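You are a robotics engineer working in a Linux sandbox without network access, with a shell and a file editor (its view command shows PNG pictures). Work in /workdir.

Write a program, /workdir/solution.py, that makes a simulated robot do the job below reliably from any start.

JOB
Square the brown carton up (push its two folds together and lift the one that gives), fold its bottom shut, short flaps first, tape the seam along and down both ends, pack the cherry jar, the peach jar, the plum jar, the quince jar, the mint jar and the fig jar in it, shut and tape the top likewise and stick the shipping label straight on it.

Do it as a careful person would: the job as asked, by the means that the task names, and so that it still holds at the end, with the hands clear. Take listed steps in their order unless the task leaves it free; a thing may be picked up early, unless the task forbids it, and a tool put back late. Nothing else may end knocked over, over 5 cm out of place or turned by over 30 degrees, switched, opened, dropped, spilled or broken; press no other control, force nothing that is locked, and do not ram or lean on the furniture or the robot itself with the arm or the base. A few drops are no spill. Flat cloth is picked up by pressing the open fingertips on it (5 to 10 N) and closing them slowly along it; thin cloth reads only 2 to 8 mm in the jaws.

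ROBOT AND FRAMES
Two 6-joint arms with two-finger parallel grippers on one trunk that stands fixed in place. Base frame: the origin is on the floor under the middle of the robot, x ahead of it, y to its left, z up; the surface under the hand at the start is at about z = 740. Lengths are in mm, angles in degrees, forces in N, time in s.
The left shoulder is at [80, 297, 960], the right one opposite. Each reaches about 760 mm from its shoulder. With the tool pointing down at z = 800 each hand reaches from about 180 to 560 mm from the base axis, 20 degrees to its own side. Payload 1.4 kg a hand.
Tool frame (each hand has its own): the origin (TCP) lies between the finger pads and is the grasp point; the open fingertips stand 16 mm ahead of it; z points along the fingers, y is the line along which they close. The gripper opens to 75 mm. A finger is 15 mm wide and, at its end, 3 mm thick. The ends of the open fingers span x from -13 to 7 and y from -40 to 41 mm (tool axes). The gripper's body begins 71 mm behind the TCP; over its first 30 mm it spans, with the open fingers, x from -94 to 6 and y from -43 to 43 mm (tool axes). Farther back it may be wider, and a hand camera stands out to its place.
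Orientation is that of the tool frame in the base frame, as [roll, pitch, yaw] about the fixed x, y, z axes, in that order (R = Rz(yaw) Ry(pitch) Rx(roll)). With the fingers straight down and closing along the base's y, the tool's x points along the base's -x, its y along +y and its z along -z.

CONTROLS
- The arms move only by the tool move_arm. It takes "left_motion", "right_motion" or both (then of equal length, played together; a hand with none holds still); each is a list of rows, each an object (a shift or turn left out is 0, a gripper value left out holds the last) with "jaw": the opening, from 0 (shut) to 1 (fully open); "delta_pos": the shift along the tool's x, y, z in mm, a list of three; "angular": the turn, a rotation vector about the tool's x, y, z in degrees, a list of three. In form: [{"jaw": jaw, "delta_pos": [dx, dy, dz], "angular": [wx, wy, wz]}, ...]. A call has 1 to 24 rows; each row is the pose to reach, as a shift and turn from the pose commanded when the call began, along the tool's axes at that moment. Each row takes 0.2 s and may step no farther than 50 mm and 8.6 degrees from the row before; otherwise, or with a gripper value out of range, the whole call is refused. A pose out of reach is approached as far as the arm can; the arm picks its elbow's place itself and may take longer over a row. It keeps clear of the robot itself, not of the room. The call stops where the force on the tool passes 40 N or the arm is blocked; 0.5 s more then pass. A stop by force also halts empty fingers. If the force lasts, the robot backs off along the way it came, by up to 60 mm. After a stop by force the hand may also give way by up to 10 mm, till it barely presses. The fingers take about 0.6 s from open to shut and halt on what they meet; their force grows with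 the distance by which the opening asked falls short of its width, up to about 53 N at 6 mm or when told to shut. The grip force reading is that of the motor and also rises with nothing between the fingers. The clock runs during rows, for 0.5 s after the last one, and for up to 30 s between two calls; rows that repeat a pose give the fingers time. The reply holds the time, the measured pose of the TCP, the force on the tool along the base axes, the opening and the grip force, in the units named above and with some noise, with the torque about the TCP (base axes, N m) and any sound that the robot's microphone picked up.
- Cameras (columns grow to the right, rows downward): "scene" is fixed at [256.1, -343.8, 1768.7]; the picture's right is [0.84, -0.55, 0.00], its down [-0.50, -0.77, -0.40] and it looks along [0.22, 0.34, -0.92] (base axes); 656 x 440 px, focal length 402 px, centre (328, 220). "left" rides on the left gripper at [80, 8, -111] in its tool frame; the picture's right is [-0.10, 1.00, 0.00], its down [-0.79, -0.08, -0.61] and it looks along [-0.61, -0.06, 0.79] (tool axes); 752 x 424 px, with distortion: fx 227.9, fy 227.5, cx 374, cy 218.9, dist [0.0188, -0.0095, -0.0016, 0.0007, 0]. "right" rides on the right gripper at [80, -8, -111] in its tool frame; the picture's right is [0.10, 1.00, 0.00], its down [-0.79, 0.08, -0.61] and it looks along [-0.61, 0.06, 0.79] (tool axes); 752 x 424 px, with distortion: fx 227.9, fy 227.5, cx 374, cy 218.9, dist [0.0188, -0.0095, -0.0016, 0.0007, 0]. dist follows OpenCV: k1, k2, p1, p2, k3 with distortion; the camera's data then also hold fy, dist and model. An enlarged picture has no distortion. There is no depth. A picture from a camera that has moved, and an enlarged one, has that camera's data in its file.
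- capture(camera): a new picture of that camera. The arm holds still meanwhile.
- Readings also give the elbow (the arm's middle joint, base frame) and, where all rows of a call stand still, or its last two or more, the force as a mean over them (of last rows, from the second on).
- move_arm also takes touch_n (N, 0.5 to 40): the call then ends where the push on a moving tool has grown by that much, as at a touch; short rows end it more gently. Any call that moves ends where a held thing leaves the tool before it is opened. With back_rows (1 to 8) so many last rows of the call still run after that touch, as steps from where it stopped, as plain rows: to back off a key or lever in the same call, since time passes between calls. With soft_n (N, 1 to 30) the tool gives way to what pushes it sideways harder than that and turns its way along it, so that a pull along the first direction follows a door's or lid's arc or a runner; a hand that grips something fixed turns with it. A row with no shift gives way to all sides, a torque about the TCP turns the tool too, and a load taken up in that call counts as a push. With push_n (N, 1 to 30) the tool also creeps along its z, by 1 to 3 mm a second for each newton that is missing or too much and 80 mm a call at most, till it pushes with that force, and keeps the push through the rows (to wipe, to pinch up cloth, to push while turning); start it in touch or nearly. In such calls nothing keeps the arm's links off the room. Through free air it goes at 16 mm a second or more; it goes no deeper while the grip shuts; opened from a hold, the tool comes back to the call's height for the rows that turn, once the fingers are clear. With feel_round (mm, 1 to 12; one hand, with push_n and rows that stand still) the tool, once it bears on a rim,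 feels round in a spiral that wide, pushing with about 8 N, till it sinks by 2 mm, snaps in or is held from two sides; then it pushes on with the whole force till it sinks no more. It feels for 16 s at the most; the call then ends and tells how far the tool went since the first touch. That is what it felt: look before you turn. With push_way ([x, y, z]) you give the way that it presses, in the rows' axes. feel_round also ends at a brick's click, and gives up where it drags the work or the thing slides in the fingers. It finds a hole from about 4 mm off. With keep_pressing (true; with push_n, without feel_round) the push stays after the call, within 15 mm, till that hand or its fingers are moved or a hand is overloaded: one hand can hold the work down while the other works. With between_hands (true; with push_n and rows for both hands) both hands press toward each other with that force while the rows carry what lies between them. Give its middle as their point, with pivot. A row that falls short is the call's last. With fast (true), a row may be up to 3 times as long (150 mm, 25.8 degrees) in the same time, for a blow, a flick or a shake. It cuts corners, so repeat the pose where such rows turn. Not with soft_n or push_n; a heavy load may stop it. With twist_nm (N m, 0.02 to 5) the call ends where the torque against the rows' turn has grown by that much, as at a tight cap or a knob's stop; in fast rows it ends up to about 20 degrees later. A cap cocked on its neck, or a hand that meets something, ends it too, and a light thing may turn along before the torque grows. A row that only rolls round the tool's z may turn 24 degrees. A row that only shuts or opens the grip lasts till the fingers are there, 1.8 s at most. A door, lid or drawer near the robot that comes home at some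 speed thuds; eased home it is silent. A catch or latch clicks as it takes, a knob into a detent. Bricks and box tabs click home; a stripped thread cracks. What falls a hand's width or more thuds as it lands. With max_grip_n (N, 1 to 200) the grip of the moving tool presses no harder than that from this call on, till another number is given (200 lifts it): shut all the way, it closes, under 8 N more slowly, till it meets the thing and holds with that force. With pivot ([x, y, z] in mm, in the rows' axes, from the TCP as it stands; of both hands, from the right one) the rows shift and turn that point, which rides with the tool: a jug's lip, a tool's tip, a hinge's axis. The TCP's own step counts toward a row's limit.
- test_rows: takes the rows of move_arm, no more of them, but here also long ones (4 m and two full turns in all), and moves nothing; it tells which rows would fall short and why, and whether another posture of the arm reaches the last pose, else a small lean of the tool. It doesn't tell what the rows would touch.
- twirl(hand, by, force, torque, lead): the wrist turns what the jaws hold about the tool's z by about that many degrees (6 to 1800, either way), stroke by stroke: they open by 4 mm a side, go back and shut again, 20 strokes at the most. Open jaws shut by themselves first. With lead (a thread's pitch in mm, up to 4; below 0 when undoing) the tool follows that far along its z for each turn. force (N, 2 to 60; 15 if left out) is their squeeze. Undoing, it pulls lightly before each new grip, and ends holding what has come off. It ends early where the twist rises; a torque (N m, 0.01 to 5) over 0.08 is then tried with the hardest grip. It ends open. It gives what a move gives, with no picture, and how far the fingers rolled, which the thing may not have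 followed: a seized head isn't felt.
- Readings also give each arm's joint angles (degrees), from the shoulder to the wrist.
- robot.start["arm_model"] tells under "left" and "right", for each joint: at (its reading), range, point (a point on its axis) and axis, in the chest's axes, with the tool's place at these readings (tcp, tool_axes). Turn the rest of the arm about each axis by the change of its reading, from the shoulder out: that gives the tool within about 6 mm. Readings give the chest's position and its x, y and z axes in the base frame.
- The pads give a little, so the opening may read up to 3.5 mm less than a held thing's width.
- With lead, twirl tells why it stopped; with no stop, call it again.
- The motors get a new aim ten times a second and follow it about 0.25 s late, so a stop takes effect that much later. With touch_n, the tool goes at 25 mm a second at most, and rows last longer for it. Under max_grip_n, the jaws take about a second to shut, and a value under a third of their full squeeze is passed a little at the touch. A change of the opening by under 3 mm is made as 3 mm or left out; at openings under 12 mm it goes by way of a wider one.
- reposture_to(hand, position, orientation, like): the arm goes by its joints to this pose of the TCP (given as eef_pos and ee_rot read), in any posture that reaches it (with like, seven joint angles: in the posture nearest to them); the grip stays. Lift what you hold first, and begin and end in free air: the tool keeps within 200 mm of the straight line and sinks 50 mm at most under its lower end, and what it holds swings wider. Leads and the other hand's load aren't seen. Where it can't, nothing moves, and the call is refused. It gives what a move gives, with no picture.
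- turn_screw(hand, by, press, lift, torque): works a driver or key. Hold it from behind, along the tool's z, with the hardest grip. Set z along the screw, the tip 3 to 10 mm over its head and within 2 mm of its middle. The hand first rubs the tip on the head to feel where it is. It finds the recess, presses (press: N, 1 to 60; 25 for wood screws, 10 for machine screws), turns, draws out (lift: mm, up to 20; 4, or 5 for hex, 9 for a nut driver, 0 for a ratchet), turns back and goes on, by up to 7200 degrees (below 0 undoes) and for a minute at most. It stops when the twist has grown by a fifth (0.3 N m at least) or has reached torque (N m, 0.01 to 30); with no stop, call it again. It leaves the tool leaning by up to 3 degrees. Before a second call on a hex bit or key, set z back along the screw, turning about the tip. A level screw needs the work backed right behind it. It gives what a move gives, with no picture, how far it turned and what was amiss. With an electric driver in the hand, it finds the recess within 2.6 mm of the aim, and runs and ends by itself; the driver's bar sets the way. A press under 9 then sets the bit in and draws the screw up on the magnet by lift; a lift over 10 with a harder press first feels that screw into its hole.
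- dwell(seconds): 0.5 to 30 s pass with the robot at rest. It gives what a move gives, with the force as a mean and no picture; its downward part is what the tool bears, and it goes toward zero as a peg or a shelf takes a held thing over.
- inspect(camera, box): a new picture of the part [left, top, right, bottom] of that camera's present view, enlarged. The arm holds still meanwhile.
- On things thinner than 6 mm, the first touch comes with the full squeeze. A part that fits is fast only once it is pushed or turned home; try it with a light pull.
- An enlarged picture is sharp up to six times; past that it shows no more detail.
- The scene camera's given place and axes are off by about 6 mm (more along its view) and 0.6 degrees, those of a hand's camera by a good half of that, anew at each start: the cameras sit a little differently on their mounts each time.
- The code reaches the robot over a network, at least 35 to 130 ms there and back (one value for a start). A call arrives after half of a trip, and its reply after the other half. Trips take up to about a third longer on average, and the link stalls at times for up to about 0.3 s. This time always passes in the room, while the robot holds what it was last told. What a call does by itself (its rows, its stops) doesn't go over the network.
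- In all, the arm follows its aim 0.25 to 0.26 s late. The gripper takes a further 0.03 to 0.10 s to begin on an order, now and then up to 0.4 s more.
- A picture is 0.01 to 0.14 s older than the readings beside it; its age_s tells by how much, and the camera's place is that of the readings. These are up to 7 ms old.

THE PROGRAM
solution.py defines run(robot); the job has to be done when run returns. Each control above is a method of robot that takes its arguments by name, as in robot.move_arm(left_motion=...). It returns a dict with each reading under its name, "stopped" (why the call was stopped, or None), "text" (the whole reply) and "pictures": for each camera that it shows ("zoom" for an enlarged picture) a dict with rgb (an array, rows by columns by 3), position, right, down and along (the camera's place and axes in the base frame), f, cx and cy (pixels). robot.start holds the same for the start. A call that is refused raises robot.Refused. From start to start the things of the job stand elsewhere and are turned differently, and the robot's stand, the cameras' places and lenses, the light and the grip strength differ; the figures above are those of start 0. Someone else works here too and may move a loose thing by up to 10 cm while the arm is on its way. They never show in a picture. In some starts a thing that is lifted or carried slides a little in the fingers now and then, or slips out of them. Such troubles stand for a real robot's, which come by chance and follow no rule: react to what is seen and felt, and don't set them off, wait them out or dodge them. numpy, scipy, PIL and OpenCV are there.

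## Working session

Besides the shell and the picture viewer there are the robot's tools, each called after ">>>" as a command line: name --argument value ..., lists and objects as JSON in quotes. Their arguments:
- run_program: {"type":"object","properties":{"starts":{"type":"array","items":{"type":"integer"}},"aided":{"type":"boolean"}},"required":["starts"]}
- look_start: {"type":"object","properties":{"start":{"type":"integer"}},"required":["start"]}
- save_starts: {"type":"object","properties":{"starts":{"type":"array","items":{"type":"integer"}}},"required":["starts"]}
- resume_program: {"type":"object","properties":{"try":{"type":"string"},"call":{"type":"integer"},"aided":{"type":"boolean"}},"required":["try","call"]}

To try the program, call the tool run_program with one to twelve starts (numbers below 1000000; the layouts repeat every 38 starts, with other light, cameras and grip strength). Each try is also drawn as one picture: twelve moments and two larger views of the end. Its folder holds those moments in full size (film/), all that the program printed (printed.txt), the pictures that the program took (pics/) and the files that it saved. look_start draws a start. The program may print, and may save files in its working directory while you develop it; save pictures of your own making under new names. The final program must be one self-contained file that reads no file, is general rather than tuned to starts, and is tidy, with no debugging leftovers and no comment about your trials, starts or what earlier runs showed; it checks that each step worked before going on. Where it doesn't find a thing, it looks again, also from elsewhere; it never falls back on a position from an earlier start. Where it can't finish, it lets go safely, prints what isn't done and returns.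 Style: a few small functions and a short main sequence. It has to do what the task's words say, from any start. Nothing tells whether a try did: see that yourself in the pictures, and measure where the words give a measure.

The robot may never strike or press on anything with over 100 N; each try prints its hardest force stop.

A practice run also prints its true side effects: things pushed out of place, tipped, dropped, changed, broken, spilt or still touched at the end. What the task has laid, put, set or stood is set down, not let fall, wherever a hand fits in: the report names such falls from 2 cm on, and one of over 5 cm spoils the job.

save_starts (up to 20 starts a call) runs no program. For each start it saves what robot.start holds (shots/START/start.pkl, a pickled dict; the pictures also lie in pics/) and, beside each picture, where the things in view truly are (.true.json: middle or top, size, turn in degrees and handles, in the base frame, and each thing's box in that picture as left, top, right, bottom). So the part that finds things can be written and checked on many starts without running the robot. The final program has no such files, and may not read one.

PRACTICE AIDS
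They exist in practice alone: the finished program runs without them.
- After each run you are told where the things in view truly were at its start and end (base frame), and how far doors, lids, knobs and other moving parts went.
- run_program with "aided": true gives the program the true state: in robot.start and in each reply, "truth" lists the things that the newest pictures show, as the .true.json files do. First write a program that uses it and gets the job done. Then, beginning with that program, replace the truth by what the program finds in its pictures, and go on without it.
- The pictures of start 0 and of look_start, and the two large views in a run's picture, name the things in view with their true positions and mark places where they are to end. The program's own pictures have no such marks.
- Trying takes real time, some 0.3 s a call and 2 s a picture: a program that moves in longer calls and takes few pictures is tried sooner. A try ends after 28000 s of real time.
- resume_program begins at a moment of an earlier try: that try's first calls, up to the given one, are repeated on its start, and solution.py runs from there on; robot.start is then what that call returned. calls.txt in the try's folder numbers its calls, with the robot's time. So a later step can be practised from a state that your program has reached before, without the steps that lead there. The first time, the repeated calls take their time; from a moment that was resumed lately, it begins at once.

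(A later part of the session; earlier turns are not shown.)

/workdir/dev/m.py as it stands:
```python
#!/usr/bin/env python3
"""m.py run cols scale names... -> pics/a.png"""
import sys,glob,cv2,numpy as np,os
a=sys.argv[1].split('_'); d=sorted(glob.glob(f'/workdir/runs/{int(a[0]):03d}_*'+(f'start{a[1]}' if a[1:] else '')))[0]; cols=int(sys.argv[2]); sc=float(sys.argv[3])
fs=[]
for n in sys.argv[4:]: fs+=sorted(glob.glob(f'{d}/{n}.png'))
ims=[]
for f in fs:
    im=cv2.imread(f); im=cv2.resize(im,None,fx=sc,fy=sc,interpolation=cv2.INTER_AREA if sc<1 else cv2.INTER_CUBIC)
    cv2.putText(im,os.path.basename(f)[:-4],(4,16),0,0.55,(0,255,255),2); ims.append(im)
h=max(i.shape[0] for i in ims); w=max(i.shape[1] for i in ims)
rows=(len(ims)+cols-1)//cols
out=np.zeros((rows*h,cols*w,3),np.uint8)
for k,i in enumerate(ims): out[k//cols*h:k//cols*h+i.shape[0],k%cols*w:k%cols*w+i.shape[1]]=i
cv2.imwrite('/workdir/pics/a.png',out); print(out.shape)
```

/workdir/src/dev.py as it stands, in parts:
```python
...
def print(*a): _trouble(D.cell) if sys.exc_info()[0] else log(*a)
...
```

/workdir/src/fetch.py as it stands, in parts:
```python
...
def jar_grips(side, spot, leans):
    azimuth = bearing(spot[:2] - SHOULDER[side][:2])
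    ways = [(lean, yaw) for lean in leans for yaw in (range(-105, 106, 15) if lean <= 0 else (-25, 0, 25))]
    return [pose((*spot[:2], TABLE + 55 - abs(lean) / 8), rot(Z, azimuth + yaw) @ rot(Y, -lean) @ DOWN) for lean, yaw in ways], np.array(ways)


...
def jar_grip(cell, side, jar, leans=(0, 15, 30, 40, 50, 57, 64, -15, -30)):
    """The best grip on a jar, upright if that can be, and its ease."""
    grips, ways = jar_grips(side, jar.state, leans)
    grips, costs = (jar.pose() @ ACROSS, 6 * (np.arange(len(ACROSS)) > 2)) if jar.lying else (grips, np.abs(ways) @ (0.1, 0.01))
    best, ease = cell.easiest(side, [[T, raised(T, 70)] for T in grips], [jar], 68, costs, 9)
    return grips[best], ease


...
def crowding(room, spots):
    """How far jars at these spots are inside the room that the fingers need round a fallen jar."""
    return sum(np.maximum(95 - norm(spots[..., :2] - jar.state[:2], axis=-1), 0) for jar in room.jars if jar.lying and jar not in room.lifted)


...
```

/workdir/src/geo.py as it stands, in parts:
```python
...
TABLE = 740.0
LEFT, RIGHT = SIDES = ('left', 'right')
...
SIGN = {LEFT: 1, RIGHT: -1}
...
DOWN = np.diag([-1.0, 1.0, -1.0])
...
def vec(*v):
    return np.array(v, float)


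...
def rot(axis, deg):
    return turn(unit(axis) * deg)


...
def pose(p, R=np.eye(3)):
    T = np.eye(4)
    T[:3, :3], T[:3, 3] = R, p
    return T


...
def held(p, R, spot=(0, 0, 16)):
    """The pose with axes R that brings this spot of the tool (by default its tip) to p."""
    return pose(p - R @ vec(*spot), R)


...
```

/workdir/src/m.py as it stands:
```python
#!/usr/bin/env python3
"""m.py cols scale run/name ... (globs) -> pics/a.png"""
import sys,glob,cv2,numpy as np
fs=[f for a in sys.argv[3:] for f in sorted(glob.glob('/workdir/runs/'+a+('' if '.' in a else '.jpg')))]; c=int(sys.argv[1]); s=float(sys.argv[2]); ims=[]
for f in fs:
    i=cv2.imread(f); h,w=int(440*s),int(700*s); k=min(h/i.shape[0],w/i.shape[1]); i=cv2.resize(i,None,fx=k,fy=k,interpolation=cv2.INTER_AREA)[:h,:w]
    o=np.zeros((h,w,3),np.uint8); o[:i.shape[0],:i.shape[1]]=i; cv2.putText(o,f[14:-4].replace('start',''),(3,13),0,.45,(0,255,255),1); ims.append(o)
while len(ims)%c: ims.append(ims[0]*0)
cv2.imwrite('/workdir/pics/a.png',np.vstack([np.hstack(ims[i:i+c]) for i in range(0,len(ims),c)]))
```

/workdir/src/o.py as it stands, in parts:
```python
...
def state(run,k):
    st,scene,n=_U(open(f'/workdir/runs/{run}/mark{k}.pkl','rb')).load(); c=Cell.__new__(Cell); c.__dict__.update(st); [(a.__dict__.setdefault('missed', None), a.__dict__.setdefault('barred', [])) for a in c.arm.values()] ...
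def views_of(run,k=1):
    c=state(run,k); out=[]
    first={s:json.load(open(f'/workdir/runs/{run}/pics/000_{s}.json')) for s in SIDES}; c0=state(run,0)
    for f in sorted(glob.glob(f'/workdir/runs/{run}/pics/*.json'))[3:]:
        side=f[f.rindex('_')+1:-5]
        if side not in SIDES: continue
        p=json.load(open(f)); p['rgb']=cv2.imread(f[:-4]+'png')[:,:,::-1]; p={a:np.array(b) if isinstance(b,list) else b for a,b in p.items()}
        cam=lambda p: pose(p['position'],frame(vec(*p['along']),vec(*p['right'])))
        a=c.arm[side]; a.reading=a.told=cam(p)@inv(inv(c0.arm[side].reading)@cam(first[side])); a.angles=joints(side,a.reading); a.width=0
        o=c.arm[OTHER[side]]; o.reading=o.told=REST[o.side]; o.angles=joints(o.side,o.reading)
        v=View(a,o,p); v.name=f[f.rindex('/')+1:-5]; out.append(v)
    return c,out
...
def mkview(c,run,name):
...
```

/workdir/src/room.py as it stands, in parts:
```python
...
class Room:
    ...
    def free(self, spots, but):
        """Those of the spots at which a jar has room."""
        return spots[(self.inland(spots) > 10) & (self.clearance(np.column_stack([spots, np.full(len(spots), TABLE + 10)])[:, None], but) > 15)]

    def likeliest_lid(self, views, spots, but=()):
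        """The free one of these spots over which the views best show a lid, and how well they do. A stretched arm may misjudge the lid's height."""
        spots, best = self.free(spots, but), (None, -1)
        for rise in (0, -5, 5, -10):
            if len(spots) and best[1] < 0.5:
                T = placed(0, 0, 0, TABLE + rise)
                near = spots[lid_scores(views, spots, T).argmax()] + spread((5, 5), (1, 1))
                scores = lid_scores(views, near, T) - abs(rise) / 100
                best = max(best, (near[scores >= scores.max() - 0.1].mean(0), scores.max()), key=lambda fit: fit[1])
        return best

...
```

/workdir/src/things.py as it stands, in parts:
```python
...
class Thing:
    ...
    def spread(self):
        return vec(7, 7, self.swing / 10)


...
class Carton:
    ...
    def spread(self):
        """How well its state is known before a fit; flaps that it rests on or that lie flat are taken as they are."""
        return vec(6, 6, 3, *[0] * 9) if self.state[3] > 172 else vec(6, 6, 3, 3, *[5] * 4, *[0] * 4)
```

>>> run_program --starts '[77,79,71,63]' --aided true

```text
start 77: the program ran to its end; ended at 310 s after 164 calls; force stops 0; side effects: none; picture: runs/124_start77/film.png
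truly, at the start (base frame, mm): cherry jar middle [428.0, 518.0, 770.0], turned 159.0 degrees; brown carton inside top [495.0, 178.0, 818.0], turned -106.0 degrees; peach jar middle [567.0, 446.0, 770.0], turned 19.0 degrees; plum jar middle [513.0, 344.0, 770.0], turned -144.0 degrees; quince jar middle [702.0, 381.0, 770.0], turned 27.0 degrees; mint jar middle [733.0, 120.0, 770.0], turned -150.0 degrees; fig jar middle [679.0, 488.0, 770.0], turned -12.0 degrees; shipping label middle [539.0, -361.0, 815.0], turned -113.0 degrees; brown carton back bottom flap middle [410.0, 47.0, 751.0], turned to 0.0 degrees (shut 90.0, open 0.0); brown carton back wall middle [490.0, 23.0, 751.0], turned to 178.0 degrees (shut 90.0, open 0.0); brown carton left bottom flap middle [466.0, 223.0, 748.0], turned to 0.0 degrees (shut 90.0, open 0.0); brown carton front bottom flap middle [453.0, 191.0, 742.0], turned to 0.0 degrees (shut 90.0, open 0.0); brown carton left wall middle [543.0, 201.0, 748.0], turned to 2.0 degrees (shut 90.0, open 0.0); brown carton back top flap middle [571.0, 0.0, 751.0], turned to 0.0 degrees (shut 90.0, open 0.0); brown carton left top flap middle [620.0, 178.0, 748.0], turned to 0.0 degrees (shut 90.0, open 0.0); brown carton front top flap middle [613.0, 143.0, 742.0], turned to 0.0 degrees (shut 90.0, open 0.0)
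truly, at the end (base frame, mm): brown carton middle [533.0, 167.0, 742.0], turned -106.0 degrees; cherry jar middle [428.0, 518.0, 770.0], turned 159.0 degrees; brown carton inside top [495.0, 178.0, 818.0], turned -106.0 degrees; peach jar middle [470.0, 438.0, 770.0], turned -24.0 degrees; plum jar middle [482.0, 359.0, 770.0], turned 127.0 degrees; quince jar middle [396.0, 600.0, 770.0], turned 21.0 degrees; mint jar middle [560.0, 264.0, 778.0], turned -172.0 degrees; fig jar middle [396.0, 467.0, 770.0], turned 23.0 degrees; shipping label middle [539.0, -361.0, 815.0], turned -113.0 degrees; brown carton left bottom flap middle [466.0, 223.0, 748.0], turned to 0.0 degrees (shut 90.0, open 0.0); brown carton front bottom flap middle [453.0, 191.0, 742.0], turned to 0.0 degrees (shut 90.0, open 0.0); brown carton left wall middle [543.0, 201.0, 748.0], turned to 2.0 degrees (shut 90.0, open 0.0); brown carton left top flap middle [620.0, 178.0, 748.0], turned to 0.3 degrees (shut 90.0, open 0.0); brown carton front top flap middle [613.0, 143.0, 742.0], turned to 0.0 degrees (shut 90.0, open 0.0); brown carton back bottom flap middle [410.0, 47.0, 751.0], turned to 0.0 degrees (shut 90.0, open 0.0); brown carton back wall middle [491.0, 23.0, 751.0], turned to 178.0 degrees (shut 90.0, open 0.0)
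truly, parts that move: brown carton back bottom flap turns from 90 (shut) to 0 (open) degrees: 0 at the start, 0 to 0 on the way, 0 at the end; brown carton back wall turns from 90 (shut) to 0 (open) degrees: 178 at the start, 178 to 178 on the way, 178 at the end; brown carton left bottom flap turns from 90 (shut) to 0 (open) degrees: 0 at the start, 0 to 0 on the way, 0 at the end; brown carton front bottom flap turns from 90 (shut) to 0 (open) degrees: 0 at the start, 0 to 0 on the way, 0 at the end; brown carton left wall turns from 90 (shut) to 0 (open) degrees: 2 at the start, 2 to 2 on the way, 2 at the end; brown carton back top flap turns from 90 (shut) to 0 (open) degrees: 0 at the start, 0 to 0 on the way, 0 at the end; brown carton left top flap turns from 90 (shut) to 0 (open) degrees: 0 at the start, 0 to 0.3 on the way, 0.3 at the end; brown carton front top flap turns from 90 (shut) to 0 (open) degrees: 0 at the start, 0 to 0 on the way, 0 at the end

start 79: the program ran to its end; ended at 242 s after 123 calls; force stops 0; side effects: none; picture: runs/124_start79/film.png
truly, at the start (base frame, mm): cherry jar middle [352.0, 228.0, 770.0], turned -20.0 degrees; brown carton inside top [461.0, 93.0, 818.0], turned -91.0 degrees; peach jar middle [437.0, 300.0, 770.0], turned 79.0 degrees; plum jar middle [456.0, 453.0, 770.0], turned 93.0 degrees; quince jar middle [668.0, 302.0, 770.0], turned 87.0 degrees; mint jar middle [417.0, 375.0, 770.0], turned -76.0 degrees; fig jar middle [521.0, 274.0, 770.0], turned -95.0 degrees; shipping label middle [479.0, -476.0, 815.0], turned -70.0 degrees; brown carton back bottom flap middle [414.0, -56.0, 751.0], turned to 0.0 degrees (shut 90.0, open 0.0); brown carton front bottom flap middle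 [417.0, 94.0, 742.0], turned to 0.0 degrees (shut 90.0, open 0.0); brown carton left bottom flap middle [421.0, 129.0, 748.0], turned to 0.0 degrees (shut 90.0, open 0.0); brown carton back wall middle [498.0, -58.0, 751.0], turned to 178.0 degrees (shut 90.0, open 0.0); brown carton left wall middle [501.0, 127.0, 748.0], turned to 2.0 degrees (shut 90.0, open 0.0); brown carton back top flap middle [581.0, -59.0, 751.0], turned to 0.0 degrees (shut 90.0, open 0.0); brown carton left top flap middle [581.0, 126.0, 748.0], turned to 0.0 degrees (shut 90.0, open 0.0); brown carton front top flap middle [584.0, 91.0, 742.0], turned to 0.0 degrees (shut 90.0, open 0.0)
truly, at the end (base frame, mm): brown carton middle [501.0, 92.0, 742.0], turned -91.0 degrees; cherry jar middle [331.0, 545.0, 770.0], turned -9.0 degrees; brown carton inside top [461.0, 93.0, 818.0], turned -91.0 degrees; peach jar middle [485.0, 348.0, 770.0], turned 56.0 degrees; plum jar middle [456.0, 453.0, 770.0], turned 93.0 degrees; quince jar middle [405.0, 543.0, 770.0], turned 78.0 degrees; mint jar middle [417.0, 375.0, 770.0], turned -76.0 degrees; fig jar middle [358.0, 470.0, 770.0], turned -92.0 degrees; shipping label middle [479.0, -476.0, 815.0], turned -70.0 degrees; brown carton left wall middle [501.0, 127.0, 748.0], turned to 2.0 degrees (shut 90.0, open 0.0); brown carton left bottom flap middle [421.0, 129.0, 748.0], turned to 0.0 degrees (shut 90.0, open 0.0); brown carton left top flap middle [581.0, 126.0, 748.0], turned to 0.0 degrees (shut 90.0, open 0.0); brown carton front bottom flap middle [417.0, 94.0, 742.0], turned to 0.0 degrees (shut 90.0, open 0.0); brown carton front top flap middle [584.0, 91.0, 742.0], turned to 0.0 degrees (shut 90.0, open 0.0); brown carton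 right bottom flap middle [417.0, -91.0, 744.0], turned to -0.0 degrees (shut 90.0, open 0.0); red tape gun middle [496.0, -280.0, 769.0], turned 14.0 degrees
truly, parts that move: brown carton back bottom flap turns from 90 (shut) to 0 (open) degrees: 0 at the start, 0 to 0 on the way, 0 at the end; brown carton front bottom flap turns from 90 (shut) to 0 (open) degrees: 0 at the start, 0 to 0 on the way, 0 at the end; brown carton left bottom flap turns from 90 (shut) to 0 (open) degrees: 0 at the start, 0 to 0 on the way, 0 at the end; brown carton back wall turns from 90 (shut) to 0 (open) degrees: 178 at the start, 178 to 178 on the way, 178 at the end; brown carton left wall turns from 90 (shut) to 0 (open) degrees: 2 at the start, 2 to 2 on the way, 2 at the end; brown carton back top flap turns from 90 (shut) to 0 (open) degrees: 0 at the start, 0 to 0 on the way, 0 at the end; brown carton left top flap turns from 90 (shut) to 0 (open) degrees: 0 at the start, 0 to 0 on the way, 0 at the end; brown carton front top flap turns from 90 (shut) to 0 (open) degrees: 0 at the start, 0 to 0 on the way, 0 at the end

start 71: the program ran to its end; ended at 249 s after 116 calls; force stops 0; side effects: none; picture: runs/124_start71/film.png
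truly, at the start (base frame, mm): cherry jar middle [419.0, 270.0, 770.0], turned -17.0 degrees; brown carton inside top [450.0, 110.0, 818.0], turned -90.0 degrees; peach jar middle [321.0, 303.0, 770.0], turned -138.0 degrees; plum jar middle [657.0, 95.0, 770.0], turned 37.0 degrees; quince jar middle [678.0, 341.0, 770.0], turned 20.0 degrees; mint jar middle [362.0, 486.0, 770.0], turned 142.0 degrees; fig jar middle [604.0, 477.0, 770.0], turned 39.0 degrees; shipping label middle [575.0, -390.0, 815.0], turned -90.0 degrees; brown carton back bottom flap middle [406.0, -40.0, 751.0], turned to 0.0 degrees (shut 90.0, open 0.0); brown carton front bottom flap middle [406.0, 110.0, 742.0], turned to 0.0 degrees (shut 90.0, open 0.0); brown carton left bottom flap middle [410.0, 145.0, 748.0], turned to 0.0 degrees (shut 90.0, open 0.0); brown carton back wall middle [490.0, -40.0, 751.0], turned to 178.0 degrees (shut 90.0, open 0.0); brown carton left wall middle [490.0, 145.0, 748.0], turned to 2.0 degrees (shut 90.0, open 0.0); brown carton back top flap middle [574.0, -40.0, 751.0], turned to 0.0 degrees (shut 90.0, open 0.0); brown carton left top flap middle [570.0, 145.0, 748.0], turned to 0.0 degrees (shut 90.0, open 0.0); brown carton front top flap middle [574.0, 110.0, 742.0], turned to 0.0 degrees (shut 90.0, open 0.0)
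truly, at the end (base frame, mm): brown carton middle [490.0, 110.0, 742.0], turned -90.0 degrees; cherry jar middle [343.0, 410.0, 770.0], turned -80.0 degrees; brown carton inside top [450.0, 110.0, 818.0], turned -90.0 degrees; peach jar middle [325.0, 598.0, 770.0], turned -29.0 degrees; plum jar middle [385.0, 547.0, 770.0], turned 122.0 degrees; quince jar middle [446.0, 467.0, 770.0], turned -3.0 degrees; mint jar middle [362.0, 486.0, 770.0], turned 142.0 degrees; fig jar middle [453.0, 409.0, 770.0], turned 126.0 degrees; shipping label middle [575.0, -390.0, 815.0], turned -90.0 degrees; brown carton right bottom flap middle [410.0, -75.0, 744.0], turned to -0.0 degrees (shut 90.0, open 0.0); brown carton back bottom flap middle [406.0, -40.0, 751.0], turned to 0.0 degrees (shut 90.0, open 0.0); red tape gun middle [499.0, -246.0, 769.0], turned 10.0 degrees; brown carton right wall middle [490.0, -75.0, 744.0], turned to 2.0 degrees (shut 90.0, open 0.0); brown carton back wall middle [490.0, -40.0, 751.0], turned to 178.0 degrees (shut 90.0, open 0.0)
truly, parts that move: brown carton back bottom flap turns from 90 (shut) to 0 (open) degrees: 0 at the start, 0 to 0 on the way, 0 at the end; brown carton front bottom flap turns from 90 (shut) to 0 (open) degrees: 0 at the start, 0 to 0 on the way, 0 at the end; brown carton left bottom flap turns from 90 (shut) to 0 (open) degrees: 0 at the start, 0 to 0 on the way, 0 at the end; brown carton back wall turns from 90 (shut) to 0 (open) degrees: 178 at the start, 178 to 178 on the way, 178 at the end; brown carton left wall turns from 90 (shut) to 0 (open) degrees: 2 at the start, 2 to 2 on the way, 2 at the end; brown carton back top flap turns from 90 (shut) to 0 (open) degrees: 0 at the start, 0 to 0 on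 the way, 0 at the end; brown carton left top flap turns from 90 (shut) to 0 (open) degrees: 0 at the start, 0 to 0 on the way, 0 at the end; brown carton front top flap turns from 90 (shut) to 0 (open) degrees: 0 at the start, 0 to 0 on the way, 0 at the end

start 63: the program ran to its end; ended at 215 s after 104 calls; force stops 0; side effects: none; picture: runs/124_start63/film.png
truly, at the start (base frame, mm): brown carton middle [450.0, 25.0, 742.0], turned -91.0 degrees; cherry jar middle [388.0, 403.0, 770.0], turned 76.0 degrees; brown carton inside top [411.0, 26.0, 818.0], turned -91.0 degrees; peach jar middle [706.0, 317.0, 770.0], turned -146.0 degrees; plum jar middle [603.0, 286.0, 770.0], turned -134.0 degrees; quince jar middle [481.0, 329.0, 770.0], turned 60.0 degrees; mint jar middle [501.0, 202.0, 770.0], turned 89.0 degrees; fig jar middle [418.0, 209.0, 770.0], turned 74.0 degrees; shipping label middle [494.0, -496.0, 815.0], turned -86.0 degrees; brown carton back bottom flap middle [363.0, -122.0, 751.0], turned to 0.0 degrees (shut 90.0, open 0.0); brown carton front bottom flap middle [366.0, 27.0, 742.0], turned to 0.0 degrees (shut 90.0, open 0.0); brown carton left bottom flap middle [371.0, 62.0, 748.0], turned to 0.0 degrees (shut 90.0, open 0.0); brown carton back wall middle [447.0, -124.0, 751.0], turned to 178.0 degrees (shut 90.0, open 0.0); brown carton left wall middle [451.0, 61.0, 748.0], turned to 2.0 degrees (shut 90.0, open 0.0); brown carton back top flap middle [531.0, -126.0, 751.0], turned to 0.0 degrees (shut 90.0, open 0.0); brown carton front top flap middle [534.0, 24.0, 742.0], turned to 0.0 degrees (shut 90.0, open 0.0)
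truly, at the end (base frame, mm): brown carton middle [450.0, 25.0, 742.0], turned -91.0 degrees; cherry jar middle [388.0, 403.0, 770.0], turned 76.0 degrees; brown carton inside top [411.0, 26.0, 818.0], turned -91.0 degrees; peach jar middle [417.0, 542.0, 770.0], turned -13.0 degrees; plum jar middle [457.0, 469.0, 770.0], turned -91.0 degrees; quince jar middle [481.0, 329.0, 770.0], turned 60.0 degrees; mint jar middle [338.0, 525.0, 770.0], turned 129.0 degrees; fig jar middle [477.0, 400.0, 770.0], turned 178.0 degrees; shipping label middle [494.0, -496.0, 815.0], turned -86.0 degrees; brown carton back bottom flap middle [363.0, -122.0, 751.0], turned to 0.0 degrees (shut 90.0, open 0.0); brown carton left wall middle [451.0, 61.0, 748.0], turned to 2.0 degrees (shut 90.0, open 0.0); brown carton left top flap middle [531.0, 59.0, 748.0], turned to 0.0 degrees (shut 90.0, open 0.0); brown carton left bottom flap middle [371.0, 62.0, 748.0], turned to 0.0 degrees (shut 90.0, open 0.0); brown carton right wall middle [446.0, -160.0, 744.0], turned to 2.0 degrees (shut 90.0, open 0.0); brown carton back wall middle [447.0, -124.0, 751.0], turned to 178.0 degrees (shut 90.0, open 0.0); brown carton front top flap middle [534.0, 24.0, 742.0], turned to 0.0 degrees (shut 90.0, open 0.0)
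truly, parts that move: brown carton back bottom flap turns from 90 (shut) to 0 (open) degrees: 0 at the start, 0 to 0 on the way, 0 at the end; brown carton front bottom flap turns from 90 (shut) to 0 (open) degrees: 0 at the start, 0 to 0 on the way, 0 at the end; brown carton left bottom flap turns from 90 (shut) to 0 (open) degrees: 0 at the start, 0 to 0 on the way, 0 at the end; brown carton back wall turns from 90 (shut) to 0 (open) degrees: 178 at the start, 178 to 178 on the way, 178 at the end; brown carton left wall turns from 90 (shut) to 0 (open) degrees: 2 at the start, 2 to 2 on the way, 2 at the end; brown carton back top flap turns from 90 (shut) to 0 (open) degrees: 0 at the start, 0 to 0 on the way, 0 at the end; brown carton front top flap turns from 90 (shut) to 0 (open) degrees: 0 at the start, 0 to 0 on the way, 0 at the end; brown carton right bottom flap turns from 90 (shut) to 0 (open) degrees: -0 at the start, -0 to -0 on the way, -0 at the end
```

```bash
cd /workdir/runs && grep -hE "shove|TROUBLE|FAILED|^== [02]" 124*/log.txt | cut -c1-150
```

```text
== 0 survey call 0 t 0
 shove [-0.3 -5.8 -1.1] behind [1.1 2.5 0.7] open 75.0 w 47.4
 shove [-0.6 -3 -0.8] behind [0.7 -2.2 0.9] open 75.0 w 48.5
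 shove [-0.1 -4.1 -1 ] behind [3.3 3.1 0 ] open 74.5 w 48.7
 shove [-0.2 -8.2 0.1] behind [2.3 5.2 0.1] open 74.7 w 48.8
== 2 end call 104 t 215 mem 245188 cpu 43
== 0 survey call 0 t 0
 shove [-1.7 -6.9 0.4] behind [0.4 0.1 -0.5] open 74.8 w 48.8
 shove [-1.3 -6 -0.2] behind [1.3 3.8 1.3] open 74.8 w 48.2
 shove [-1.1 -4.4 -0.5] behind [1.3 1.8 -0.7] open 75.0 w 48.8
 shove [-0.8 -7 0.1] behind [2.1 4.6 -1.1] open 74.8 w 48.6
 shove [-0.1 -3 -1 ] behind [1.1 -2 -0.4] open 74.6 w 48.8
== 2 end call 116 t 249 mem 250180 cpu 47
== 0 survey call 0 t 0
 shove [-0.5 3.1 0.6] behind [0.6 -2.9 -0.2] open 75.1 w 48.3
 shove [-0.6 -3.2 -0.8] behind [0.6 -0.4 0.1] open 75.1 w 49.0
 shove [-1.4 0.1 0.1] behind [-2.3 -2.7 1.1] open 74.8 w 47.3
 shove [0.4 -4 -1 ] behind [1.6 3.7 0.2] open 75.1 w 48.6
 shove [-1.5 -4.9 0.5] behind [-0.7 2.3 0.5] open 67.7 w 48.6
TROUBLE 1 stopped in row 10 (left hand): the held thing left check:340 < travel:1014 < put:1239 < store_jar:1301 < move_jar:1311 < clear_jars:1320
TROUBLE 2 a jar was not found seek_jar:1188 < let_go:2187
TROUBLE 3 a jar was not found seek_jar:1188 < let_go:2187
TROUBLE 4 a jar was not found seek_jar:1188 < let_go:2187
TROUBLE 5 a jar was not found seek_jar:1188 < let_go:2187
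FAILED AssertionError() 
== 0 survey call 0 t 0
 shove [-0.7 0.4 0.6] behind [-3 -1.8 1 ] open 74.9 w 0.0
TROUBLE 1 the jar is not in the fingers take:1215 < move_jar:1310 < clear_jars:1320
 shove [-0.1 -4.5 0.2] behind [0.2 3.7 -0.1] open 74.5 w 48.4
 shove [0 0 0] behind [1.5 -3.7 -0.5] open 74.9 w 48.8
 shove [0.1 1.4 -1 ] behind [-1.4 -3.2 -0.7] open 74.9 w 48.8
 shove [0.5 0.9 0 ] behind [0.7 -3.3 -0.2] open 74.9 w 49.1
== 2 end call 123 t 242 mem 251060 cpu 41
```

```bash
cd /workdir/runs && cut -c1-250 124_start79/log.txt | sed -n 2,12p; cut -c1-250 124_start77/log.txt | sed -n '2p;12,20p'; cd ../src; ./m.py 3 .68 '124_start79/v1_[23]*' '124_start77/v2_[123]*' '124_start77/tr2*'
```

```text
 c [491 15 -1] b [706 -16 1] g [522 -264 15] l [471 -477 20] edge 238 [[514.0, 271.0], [452.0, 448.0], [433.0, 298.0], [350.0, 226.0], [654.0, 296.0], [413.0, 373.0]]
== 1 clear_jars call 51 t 99
 shove [-0.7 0.4 0.6] behind [-3 -1.8 1 ] open 74.9 w 0.0
TROUBLE 1 the jar is not in the fingers take:1215 < move_jar:1310 < clear_jars:1320
 [55] | l [672 292 779] off [-0 3 -2] P[2 -0 -2] w0.0 | r [281 -226 1072] off [2 3 4] P[1 1 -0] w0.0
 [56] tr1 est [491 15 -1 178 0 0 0 0] sup [] btf:0 fbf:0 ftf:0 lbf:0 ltf:0 lw:2
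 truth {'cherry': [352.0, 228.0, 770.0], 'peach': [437.0, 300.0, 770.0], 'quince': [694.0, 248.0, 770.0], 'mint': [417.0, 375.0, 770.0], 'fig': [521.0, 274.0, 770.0], 'label': [479.0, -476.0, 815.0]}
 shove [-0.1 -4.5 0.2] behind [0.2 3.7 -0.1] open 74.5 w 48.4
 put jar l [689 248 0] -> [405 545 -10] w 48.4
 shove [0 0 0] behind [1.5 -3.7 -0.5] open 74.9 w 48.8
 put jar l [346 229 0] -> [330 545 12] w 48.8
 c [507 94 -16] b [797 118 -2] g [633 -196 -1] l [527 -356 -22] edge 335 [[420.0, 514.0], [505.0, 341.0], [558.0, 441.0], [662.0, 475.0], [690.0, 375.0], [722.0, 120.0]]
 shove [-1.5 -4.9 0.5] behind [-0.7 2.3 0.5] open 67.7 w 48.6
 put jar l [714 123 0] -> [390 380 -46] w 48.6
 [111] STOP stopped in row 10 (left hand): the held thing left the tool; the commanded pose is no []
TROUBLE 1 stopped in row 10 (left hand): the held thing left check:340 < travel:1014 < put:1239 < store_jar:1301 < move_jar:1311 < clear_jars:1320
 [113] | l [530 268 920] off [-0 -0 -0] P[0 -0 -2] w0.0 | r [282 -226 1073] off [-0 -0 -0] P[0 0 -0] w0.0
 [114] tr1 est [507 94 -16 178 0 0 0 0] sup [] bbf:0 btf:0 bw:178 fbf:0 ftf:0 lbf:0 ltf:0 lw:2
 truth {'cherry': [428.0, 518.0, 770.0], 'peach': [470.0, 438.0, 770.0], 'plum': [482.0, 359.0, 770.0], 'quince': [396.0, 600.0, 770.0], 'mint': [560.0, 264.0, 778.0], 'fig': [396.0, 467.0, 770.0], 'label': [539.0, -361.0, 815.0]}
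TROUBLE 2 a jar was not found seek_jar:1188 < let_go:2187
 [126] | l [478 242 915] off [0 1 1] P[0 1 -1] w59.8 | r [277 -229 1068] off [-2 -0 -0] P[2 0 -2] w0.0
```

View /workdir/pics/a.png

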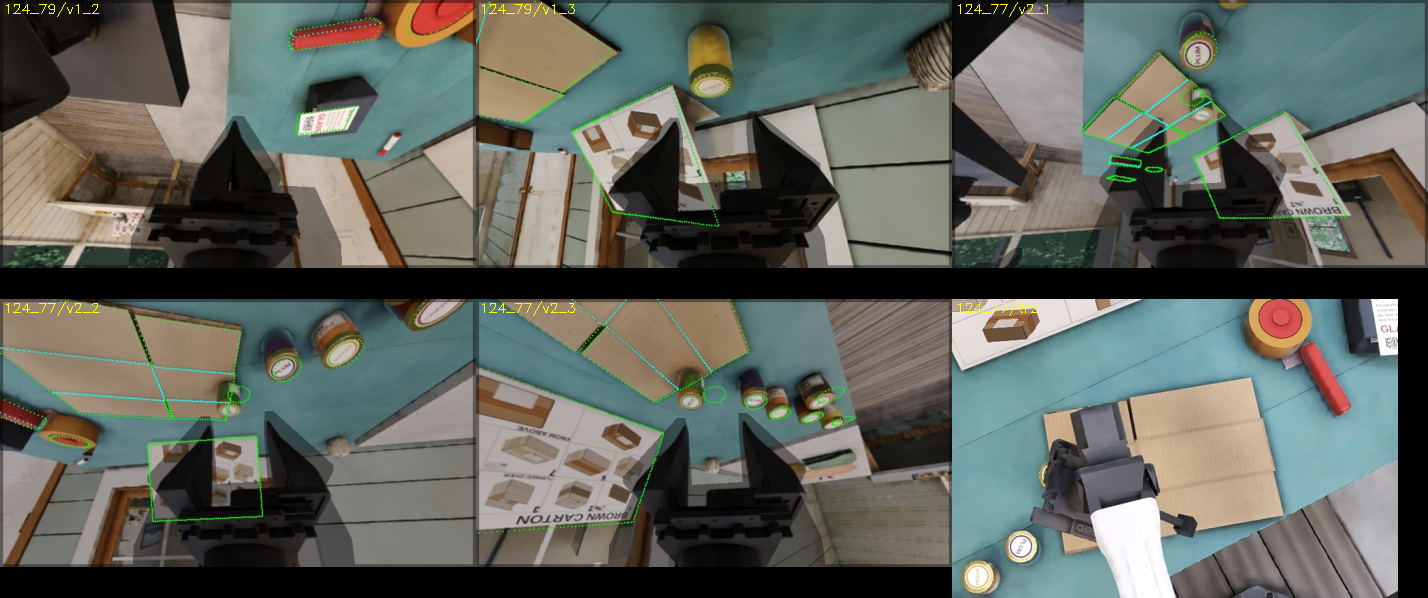

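```bash
cd /workdir/src && ./e <<'E'
sub('room.py','''how well they do. A stretched arm may misjudge the lid's height."""
        spots, best = self.free(spots, but), (None, -1)
        for rise in (0, -5, 5, -10):''','''how well they do. It may seem lower, or stand on the flat carton."""
        spots, best = self.free(spots, [*but, *[self.carton] * int(self.carton.state[3] > 170)]), (None, -1)
        for rise in (0, -5, 5, -10, 10):''')
sub('fetch.py','''    return [pose((*spot[:2], TABLE + 55 - abs(lean) / 8), rot(Z, azimuth + yaw) @ rot(Y, -lean) @ DOWN) for lean, yaw in ways], np.array(ways)''',
'''    turns = [rot(Z, azimuth + yaw) @ rot(Y, -lean) @ DOWN for lean, yaw in ways]
    return [held(vec(*spot[:2], TABLE + 55 - abs(lean) / 8), R, -2 * SIGN[side] * Y) for R, (lean, _) in zip(turns, ways)], np.array(ways)''')
E
grep -n "^def held" -A4 geo.py
cat > /tmp/t.py <<'E'
from o import *
import re
def lefts(run): return [f[f.rindex('/')+1:-5] for f in sorted(glob.glob(f'/workdir/runs/{run}/pics/*.json'))]
for run in ('124_start77','123_start79'):
    c=state(run,99); r=c.room; ns=lefts(run); z=[i for i,n in enumerate(ns) if 'zoom' in n][0]
    vs=[mkview(c,run,n) for n in ns[z+1:z+4]]; print(ns[z+1:z+4])
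    j=[j for j in r.jars if j.lying] or [c.arm[LEFT].missed]; j=j[0]
    print(j.state, r.likeliest_lid(vs,j.state[:2]+spread((200,200),(3,3)),[j]))
    if run=='123_start79':
        print([(j.state, crowding(r,j.state)) for j in r.jars])
    else:
        j.state=vec(*r.likeliest_lid(vs,j.state[:2]+spread((200,200),(3,3)),[j])[0],0); print(jar_grip(c,LEFT,j))
E
OMP_NUM_THREADS=4 python3 - < /tmp/t.py;  (OMP_NUM_THREADS=1 OPENBLAS_NUM_THREADS=1 timeout 400 python3 dry.py 1 13 2>&1 | tail -5); cd ../runs; grep -hE "TROUBLE|likelier \(0,\)" 123_start{73,74,75,76,78,80,81,82,83,84}/log.txt | cut -c1-170
```

```text
77:def held(p, R, spot=(0, 0, 16)):
78-    """The pose with axes R that brings this spot of the tool (by default its tip) to p."""
79-    return pose(p - R @ vec(*spot), R)
80-
81-
['145_left', '147_left', '150_left']
[518.7 287.9 -32.6] (array([561.3, 265.5]), np.float64(0.7269079210471276))
(array([[  0.2,  -1. ,   0. , 559.3],
       [ -1. ,  -0.2,   0. , 265.1],
       [  0. ,   0. ,  -1. , 795. ],
       [  0. ,   0. ,   0. ,   1. ]]), np.float64(9.243206914975357))
['124_left', '126_left', '129_left']
[443.  329.1  61.9] (array([329.6, 492.9]), np.float64(0.2835749519434182))
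[(array([413.3, 375.1,   0. ]), np.float64(40.245023233677)), (array([443. , 329.1,  61.9]), np.float64(95.0)), (array([451.8, 450.6,   0. ]), np.float64(0.0)), (array([405. , 545. ,  90.5]), np.float64(0.0)), (array([375. , 455. ,  59.6]), np.float64(0.0)), (array([330. , 530. ,  24.6]), np.float64(0.0))]
 13 112s 3d17 4c20 5c9 7h18 7h9 7h14 8c18 9c13 10c7 | 
TROUBLE 1 stopped in row 7 (left hand): the held thing left check:340 < travel:1012 < pack_jar:2030 < pack_jars:2046
 likelier (0,) 0 -272
 likelier (0,) 0 -255
 likelier (0,) 0 90
TROUBLE 1 the flaps do not stay down check_flaps:1817 < fold_top_shorts:1875
TROUBLE 2 stopped in row 1 (right hand): the force on the to check:340 < carry:1444 < bring:1532 < fold_top_shorts:1858
 likelier (0,) 0 -76
TROUBLE 3 the flaps do not stay down check_flaps:1817 < fold_top_shorts:1875
 likelier (0,) 0 -253
 likelier (0,) 0 -265
TROUBLE 1 something stands where the jar is to go put:1243 < store_jar:1294 < move_jar:1304 < clear_jars:1310
 likelier (0,) 0 63
TROUBLE 2 the flaps do not stay down check_flaps:1817 < fold_top_shorts:1875
 likelier (0,) 0 -279
 likelier (0,) 0 76
TROUBLE 1 the flaps do not stay down check_flaps:1817 < fold_top_shorts:1875
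 likelier (0,) 0 -270
 likelier (0,) 0 73
TROUBLE 1 the flaps do not stay down check_flaps:1817 < fold_top_shorts:1875
 likelier (0,) 0 54
TROUBLE 2 the flaps do not stay down check_flaps:1817 < fold_top_shorts:1875
 likelier (0,) 0 -54
TROUBLE 3 the flaps do not stay down check_flaps:1817 < fold_top_shorts:1875
 likelier (0,) 0 -254
 likelier (0,) 0 -208
TROUBLE 1 the jar is not in the fingers take:1213 < move_jar:1303 < clear_jars:1310
TROUBLE 2 the tape has a gap check_tape:1980 < check_tape:2378 < tape_seam:2000
TROUBLE 3 the carton was moved confirm:1162 < hug:1456 < bring:1532 < tip_over:1561 < turn_over:1577
 likelier (0,) 0 -37
TROUBLE 4 the flaps do not stay down check_flaps:1817 < fold_top_shorts:1875
 likelier (0,) 0 -216
TROUBLE 1 the carton was moved confirm:1162 < hug:1456 < tip_over:1569 < turn_over:1577
 likelier (0,) 0 -215
```

```bash
cd /workdir/runs && for s in 75 78 80 81 83; do sed -n '/^== 9/,/^== 10/p' 123_start$s/log.txt | grep -E "tr[0-9] |   at |s9" | cut -c1-150 | sed -E 's/sup \[[^]]*\]//' ; echo; done; for s in 73 74 76 82 84; do sed -n '/^== 9/,/^== 10/p' 123_start$s/log.txt | grep -E "   at " ; done; grep -hE "likelier \(0,\)" 122*/log.txt | awk '{printf $NF" "}'; sed -n '/^== 9/,/^TROUBLE/p' 123_start78/log.txt | cut -c1-200 | tail -22; cat ../src/w.py | head -32 | cut -c1-220
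```

```text
 [565] tr1 est [451 -7 -89 92 0 63 0 63]  true [462 -3 787] az -88 up 1.00 btf:2 bw:92 ftf:-0 ltf:62 lw:88 rtf:77 rw:88
 [588] tr2 est [450 -7 -88 92 0 63 0 63]  true [431 -22 787] az -75 up 1.00 btf:2 fbf:90 ftf:2 ltf:62 rbf:90 rtf:64 rw:90
 [641] tr3 est [459 -22 -92 90 0 63 0 63]  true [469 -20 787] az -92 up 1.00 btf:7 bw:90 ftf:1 ltf:67 lw:90 rtf:67 rw:90
 [711] s9 est [437 -32 -80 90 52 88 0 88]  true [445 -28 787] az -79 up 1.00 bbf:90 btf:51 bw:90 ftf:2 ltf:87 lw:90 rbf:90 rtf:8

 [623] tr2 est [450 -15 -88 94 0 63 0 63]  true [462 -12 787] az -87 up 1.00 btf:4 bw:93 ftf:0 ltf:63 lw:87 rtf:87 rw:87
 [692] s9 est [424 -28 -78 91 52 88 0 88]  true [434 -26 787] az -78 up 1.00 btf:51 bw:90 ftf:-1 ltf:87 lw:90 rtf:87 rw:90

 [585] tr1 est [449 -8 -87 92 0 63 0 63]  true [454 -13 787] az -88 up 1.00 btf:2 bw:92 ftf:-1 ltf:62 lw:88 rtf:63 rw:88
 [656] s9 est [431 -22 -80 90 52 88 0 88]  true [432 -26 787] az -81 up 1.00 btf:51 bw:90 ftf:-1 ltf:87 lw:90 rtf:87 rw:90

 [578] tr1 est [453 -6 -89 91 0 63 0 63]  true [458 -4 787] az -88 up 1.00 btf:1 bw:92 ftf:-0 ltf:62 lw:88 rtf:64 rw:88
 [647] tr2 est [451 -21 -92 90 0 63 0 63]  true [456 -20 787] az -93 up 1.00 btf:2 bw:90 ftf:-1 ltf:62 lw:90 rtf:64 rw:90
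 [716] tr3 est [464 -29 -96 90 0 63 0 63]  true [469 -29 787] az -96 up 1.00 btf:6 bw:90 ftf:1 ltf:63 lw:90 rtf:64 rw:90
 [781] s9 est [417 -46 -77 91 52 88 0 88]  true [421 -46 787] az -78 up 1.00 btf:51 bw:90 ftf:1 ltf:87 lw:90 rtf:87 rw:90

 [649] tr4 est [454 -6 -89 92 0 63 0 63]  true [467 -7 787] az -90 up 1.00 btf:6 bw:92 ftf:-1 ltf:62 lw:88 rbf:90 rtf:81 rw:88
 [718] s9 est [426 -26 -78 90 52 88 0 88]  true [435 -28 787] az -78 up 1.00 bbf:90 btf:51 bw:90 ftf:-1 lbf:90 ltf:87 lw:90 rbf:9

-187 -238 -224 -225 -244 -224 -249 -226 -258 -217 -232 -59 == 9 fold_top_shorts call 558 t 1134
 shift carry l [427 112 -18] to [415 -20 -75] ease 13
 at [413 -17 -72] ease 10
 fold short 108 n 11 lag6/6 f3,4 lag5/1 f1,4
 likelier (1, 3) 0 -216
 fold first_long 49 n 5 lag4/0 f8,11
 fold first_long 90 n 4 lag0/0 f0,-2
 likelier (0,) 0 63
TROUBLE 2 the flaps do not stay down check_flaps:1817 < fold_top_shorts:1875

TRIES=5
_dt = draw_tape
def draw_tape(cell, F):
    D.r = []; _dt(cell, F); log('   tape', *D.r)
_roll = roll
def roll(cell, F, *stops, push=(0, 0), step=6):
    r = _roll(cell, F, *stops, push=push, step=step)
    a=cell.arm[RIGHT]; G=inv(F)@a.true()@inv(a.grip)
    if any(push) and (len(stops) != 2): D.r.append(f"{at(G,ROLLER).round()}P{(F[:3,:3].T@a.force())@unit((push[0],0,push[1])):.0f}r{cell.heard.count('rip')}")
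    return r
_lift = Rig.lift
def _l(self, h, *s):
    _lift(self, h, *s)
    if traceback.extract_stack()[-2].name == 'tape_seam':
        snap(f'q{D.n}', vec(*self.room.carton.state[:2],830), 200); z = [v['centre'][2] for k, v in truth().items() if 'wall' in k]
        if np.ptp(z) > 3 or min(abs(max(z) - 861), abs(max(z) - 787.5)) > 3: log('   BOX HANGS', z)
Rig.lift = _l
_fold = fold
def fold(cell, F, finger, flaps, last, first=-90):
    rec = []; mv = Rig.move
    def m(self, *a, **k):
        mv(self, *a, **k); rec.append([(round(self.arm[s].behind() @ unit(p + 1e-9)), round(norm(p)), round(self.arm[s].force() @ unit(p + 1e-9))) for s, p in k['push'].items()])
    Rig.move = m
    try: _fold(cell, F, finger, flaps, last, first)
    finally:
        Rig.move = mv; r = np.array(rec)
        if len(r): log('   fold', finger.__name__[3:], last, 'n', len(r), *[f'lag{r[:, j, 0].max()}/{r[-1, j, 0]} f{r[-1, j, 1]},{r[-1, j, 2]}' for j in range(r.shape[1])]); open('folds.txt', 'a').write(f'{finger.__name_
_td = Rig.touch_down
def _t(self, side, T, *heights):
    r = _td(self, side, T, *heights); by = traceback.extract_stack()[-2].name
    if by != 'put': log('   touch', by, round(r, 1), 'off', self.arm[side].behind()[2].round(1), 'P', self.arm[side].force()[2].round())
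```

```bash
cd /workdir/runs && for r in 122_start{61..72} 123_start{73,74,75,76,78,80,81,82,83,84}; do echo -n "${r:9}: "; sed -n '/^== 9/,/^== 10/p' $r/log.txt | grep -E "^ at |first_long [45]|likelier \(0,\)" | sed -E 's/ ease.*//; s/ fold first_long [0-9]+//; s/ likelier \(0,\) 0/ =>/' | tr '\n' ' ' | cut -c1-230; echo; done; grep first_long 123_start78/folds.txt | cut -c1-200;  grep first_long 123_start73/folds.txt | cut -c1-200
```

```text
61:  at [415 -11 -73]  n 4 lag5/1 f7,8  => -187 

62:  at [419 -16 -73]  n 4 lag5/2 f9,10  => -238 

63:  at [418 -14 -74]  n 4 lag5/2 f8,12  => -224 

64:  at [417 -12 -72]  n 4 lag5/2 f8,9  => -225 

65:  at [417 -13 -72]  n 4 lag5/2 f8,12  => -244 

66:  at [410 -8 -71]  n 4 lag6/3 f8,11  => -224 

67:  at [416 -11 -72]  n 4 lag6/2 f8,12  => -249 

68:  at [406 -13 -71]  n 4 lag5/3 f7,10  => -226 

69:  at [412 -19 -73]  n 4 lag7/2 f9,11  => -258 

70:  at [417 -15 -72]  n 4 lag5/2 f8,8  => -217 

71:  at [412 -21 -72]  n 4 lag6/1 f8,6  => -232 

72:  at [407 -22 -72]  n 4 lag5/5 f8,13  => -59 

73:  at [414 -19 -74]  n 5 lag4/1 f8,10  => -272 

74:  at [413 -11 -73]  n 5 lag6/0 f8,8  => -255 

75:  at [416 -11 -72]  n 5 lag5/-2 f8,10  => 90  at [418 -28 -76]  n 5 lag4/-1 f9,15  => -76  at [429 -33 -78]  n 5 lag4/2 f7,10  => -253 

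76:  at [414 -18 -73]  n 5 lag4/1 f7,8  => -265 

78:  at [413 -17 -72]  n 5 lag4/0 f8,11  => 63  at [417 -29 -77]  n 5 lag4/1 f7,9  => -279 

80:  at [413 -11 -72]  n 5 lag3/-1 f7,10  => 76  at [418 -23 -78]  n 5 lag5/1 f8,11  => -270 

81:  at [417 -13 -72]  n 5 lag5/-3 f7,8  => 73  at [415 -27 -76]  n 5 lag5/-1 f8,12  => 54  at [425 -34 -79]  n 5 lag5/-3 f8,9  => -54  at [413 -49 -76]  n 5 lag4/2 f8,9  => -254 

82:  at [416 -7 -73]  n 5 lag5/0 f8,5  => -208 

83:  at [418 -11 -72]  n 5 lag5/-1 f8,13  => -37  at [419 -27 -76]  n 5 lag4/2 f7,10  => -216 

84:  at [413 -13 -72]  n 5 lag4/1 f8,10  => -215 

on_first_long 49 [[[2, 4, 3, 2, 0], [3, 4, 6, 7, 8], [5, 9, 9, 11, 11]]]
on_first_long 90 [[[-6, -8, -8, 0], [8, 5, 2, 0], [9, 8, 10, -2]]]
on_first_long 49 [[[3, 4, 3, 1, 1], [3, 4, 6, 7, 7], [6, 8, 10, 9, 9]]]
on_first_long 90 [[[0, 0, -1, 2], [7, 7, 7, 7], [7, 9, 7, 14]]]
on_first_long 49 [[[3, 4, 3, 2, 1], [3, 4, 6, 7, 8], [5, 9, 11, 10, 10]]]
on_first_long 90 [[[1, 2, 0, 3], [8, 8, 9, 9], [10, 10, 7, 14]]]
```

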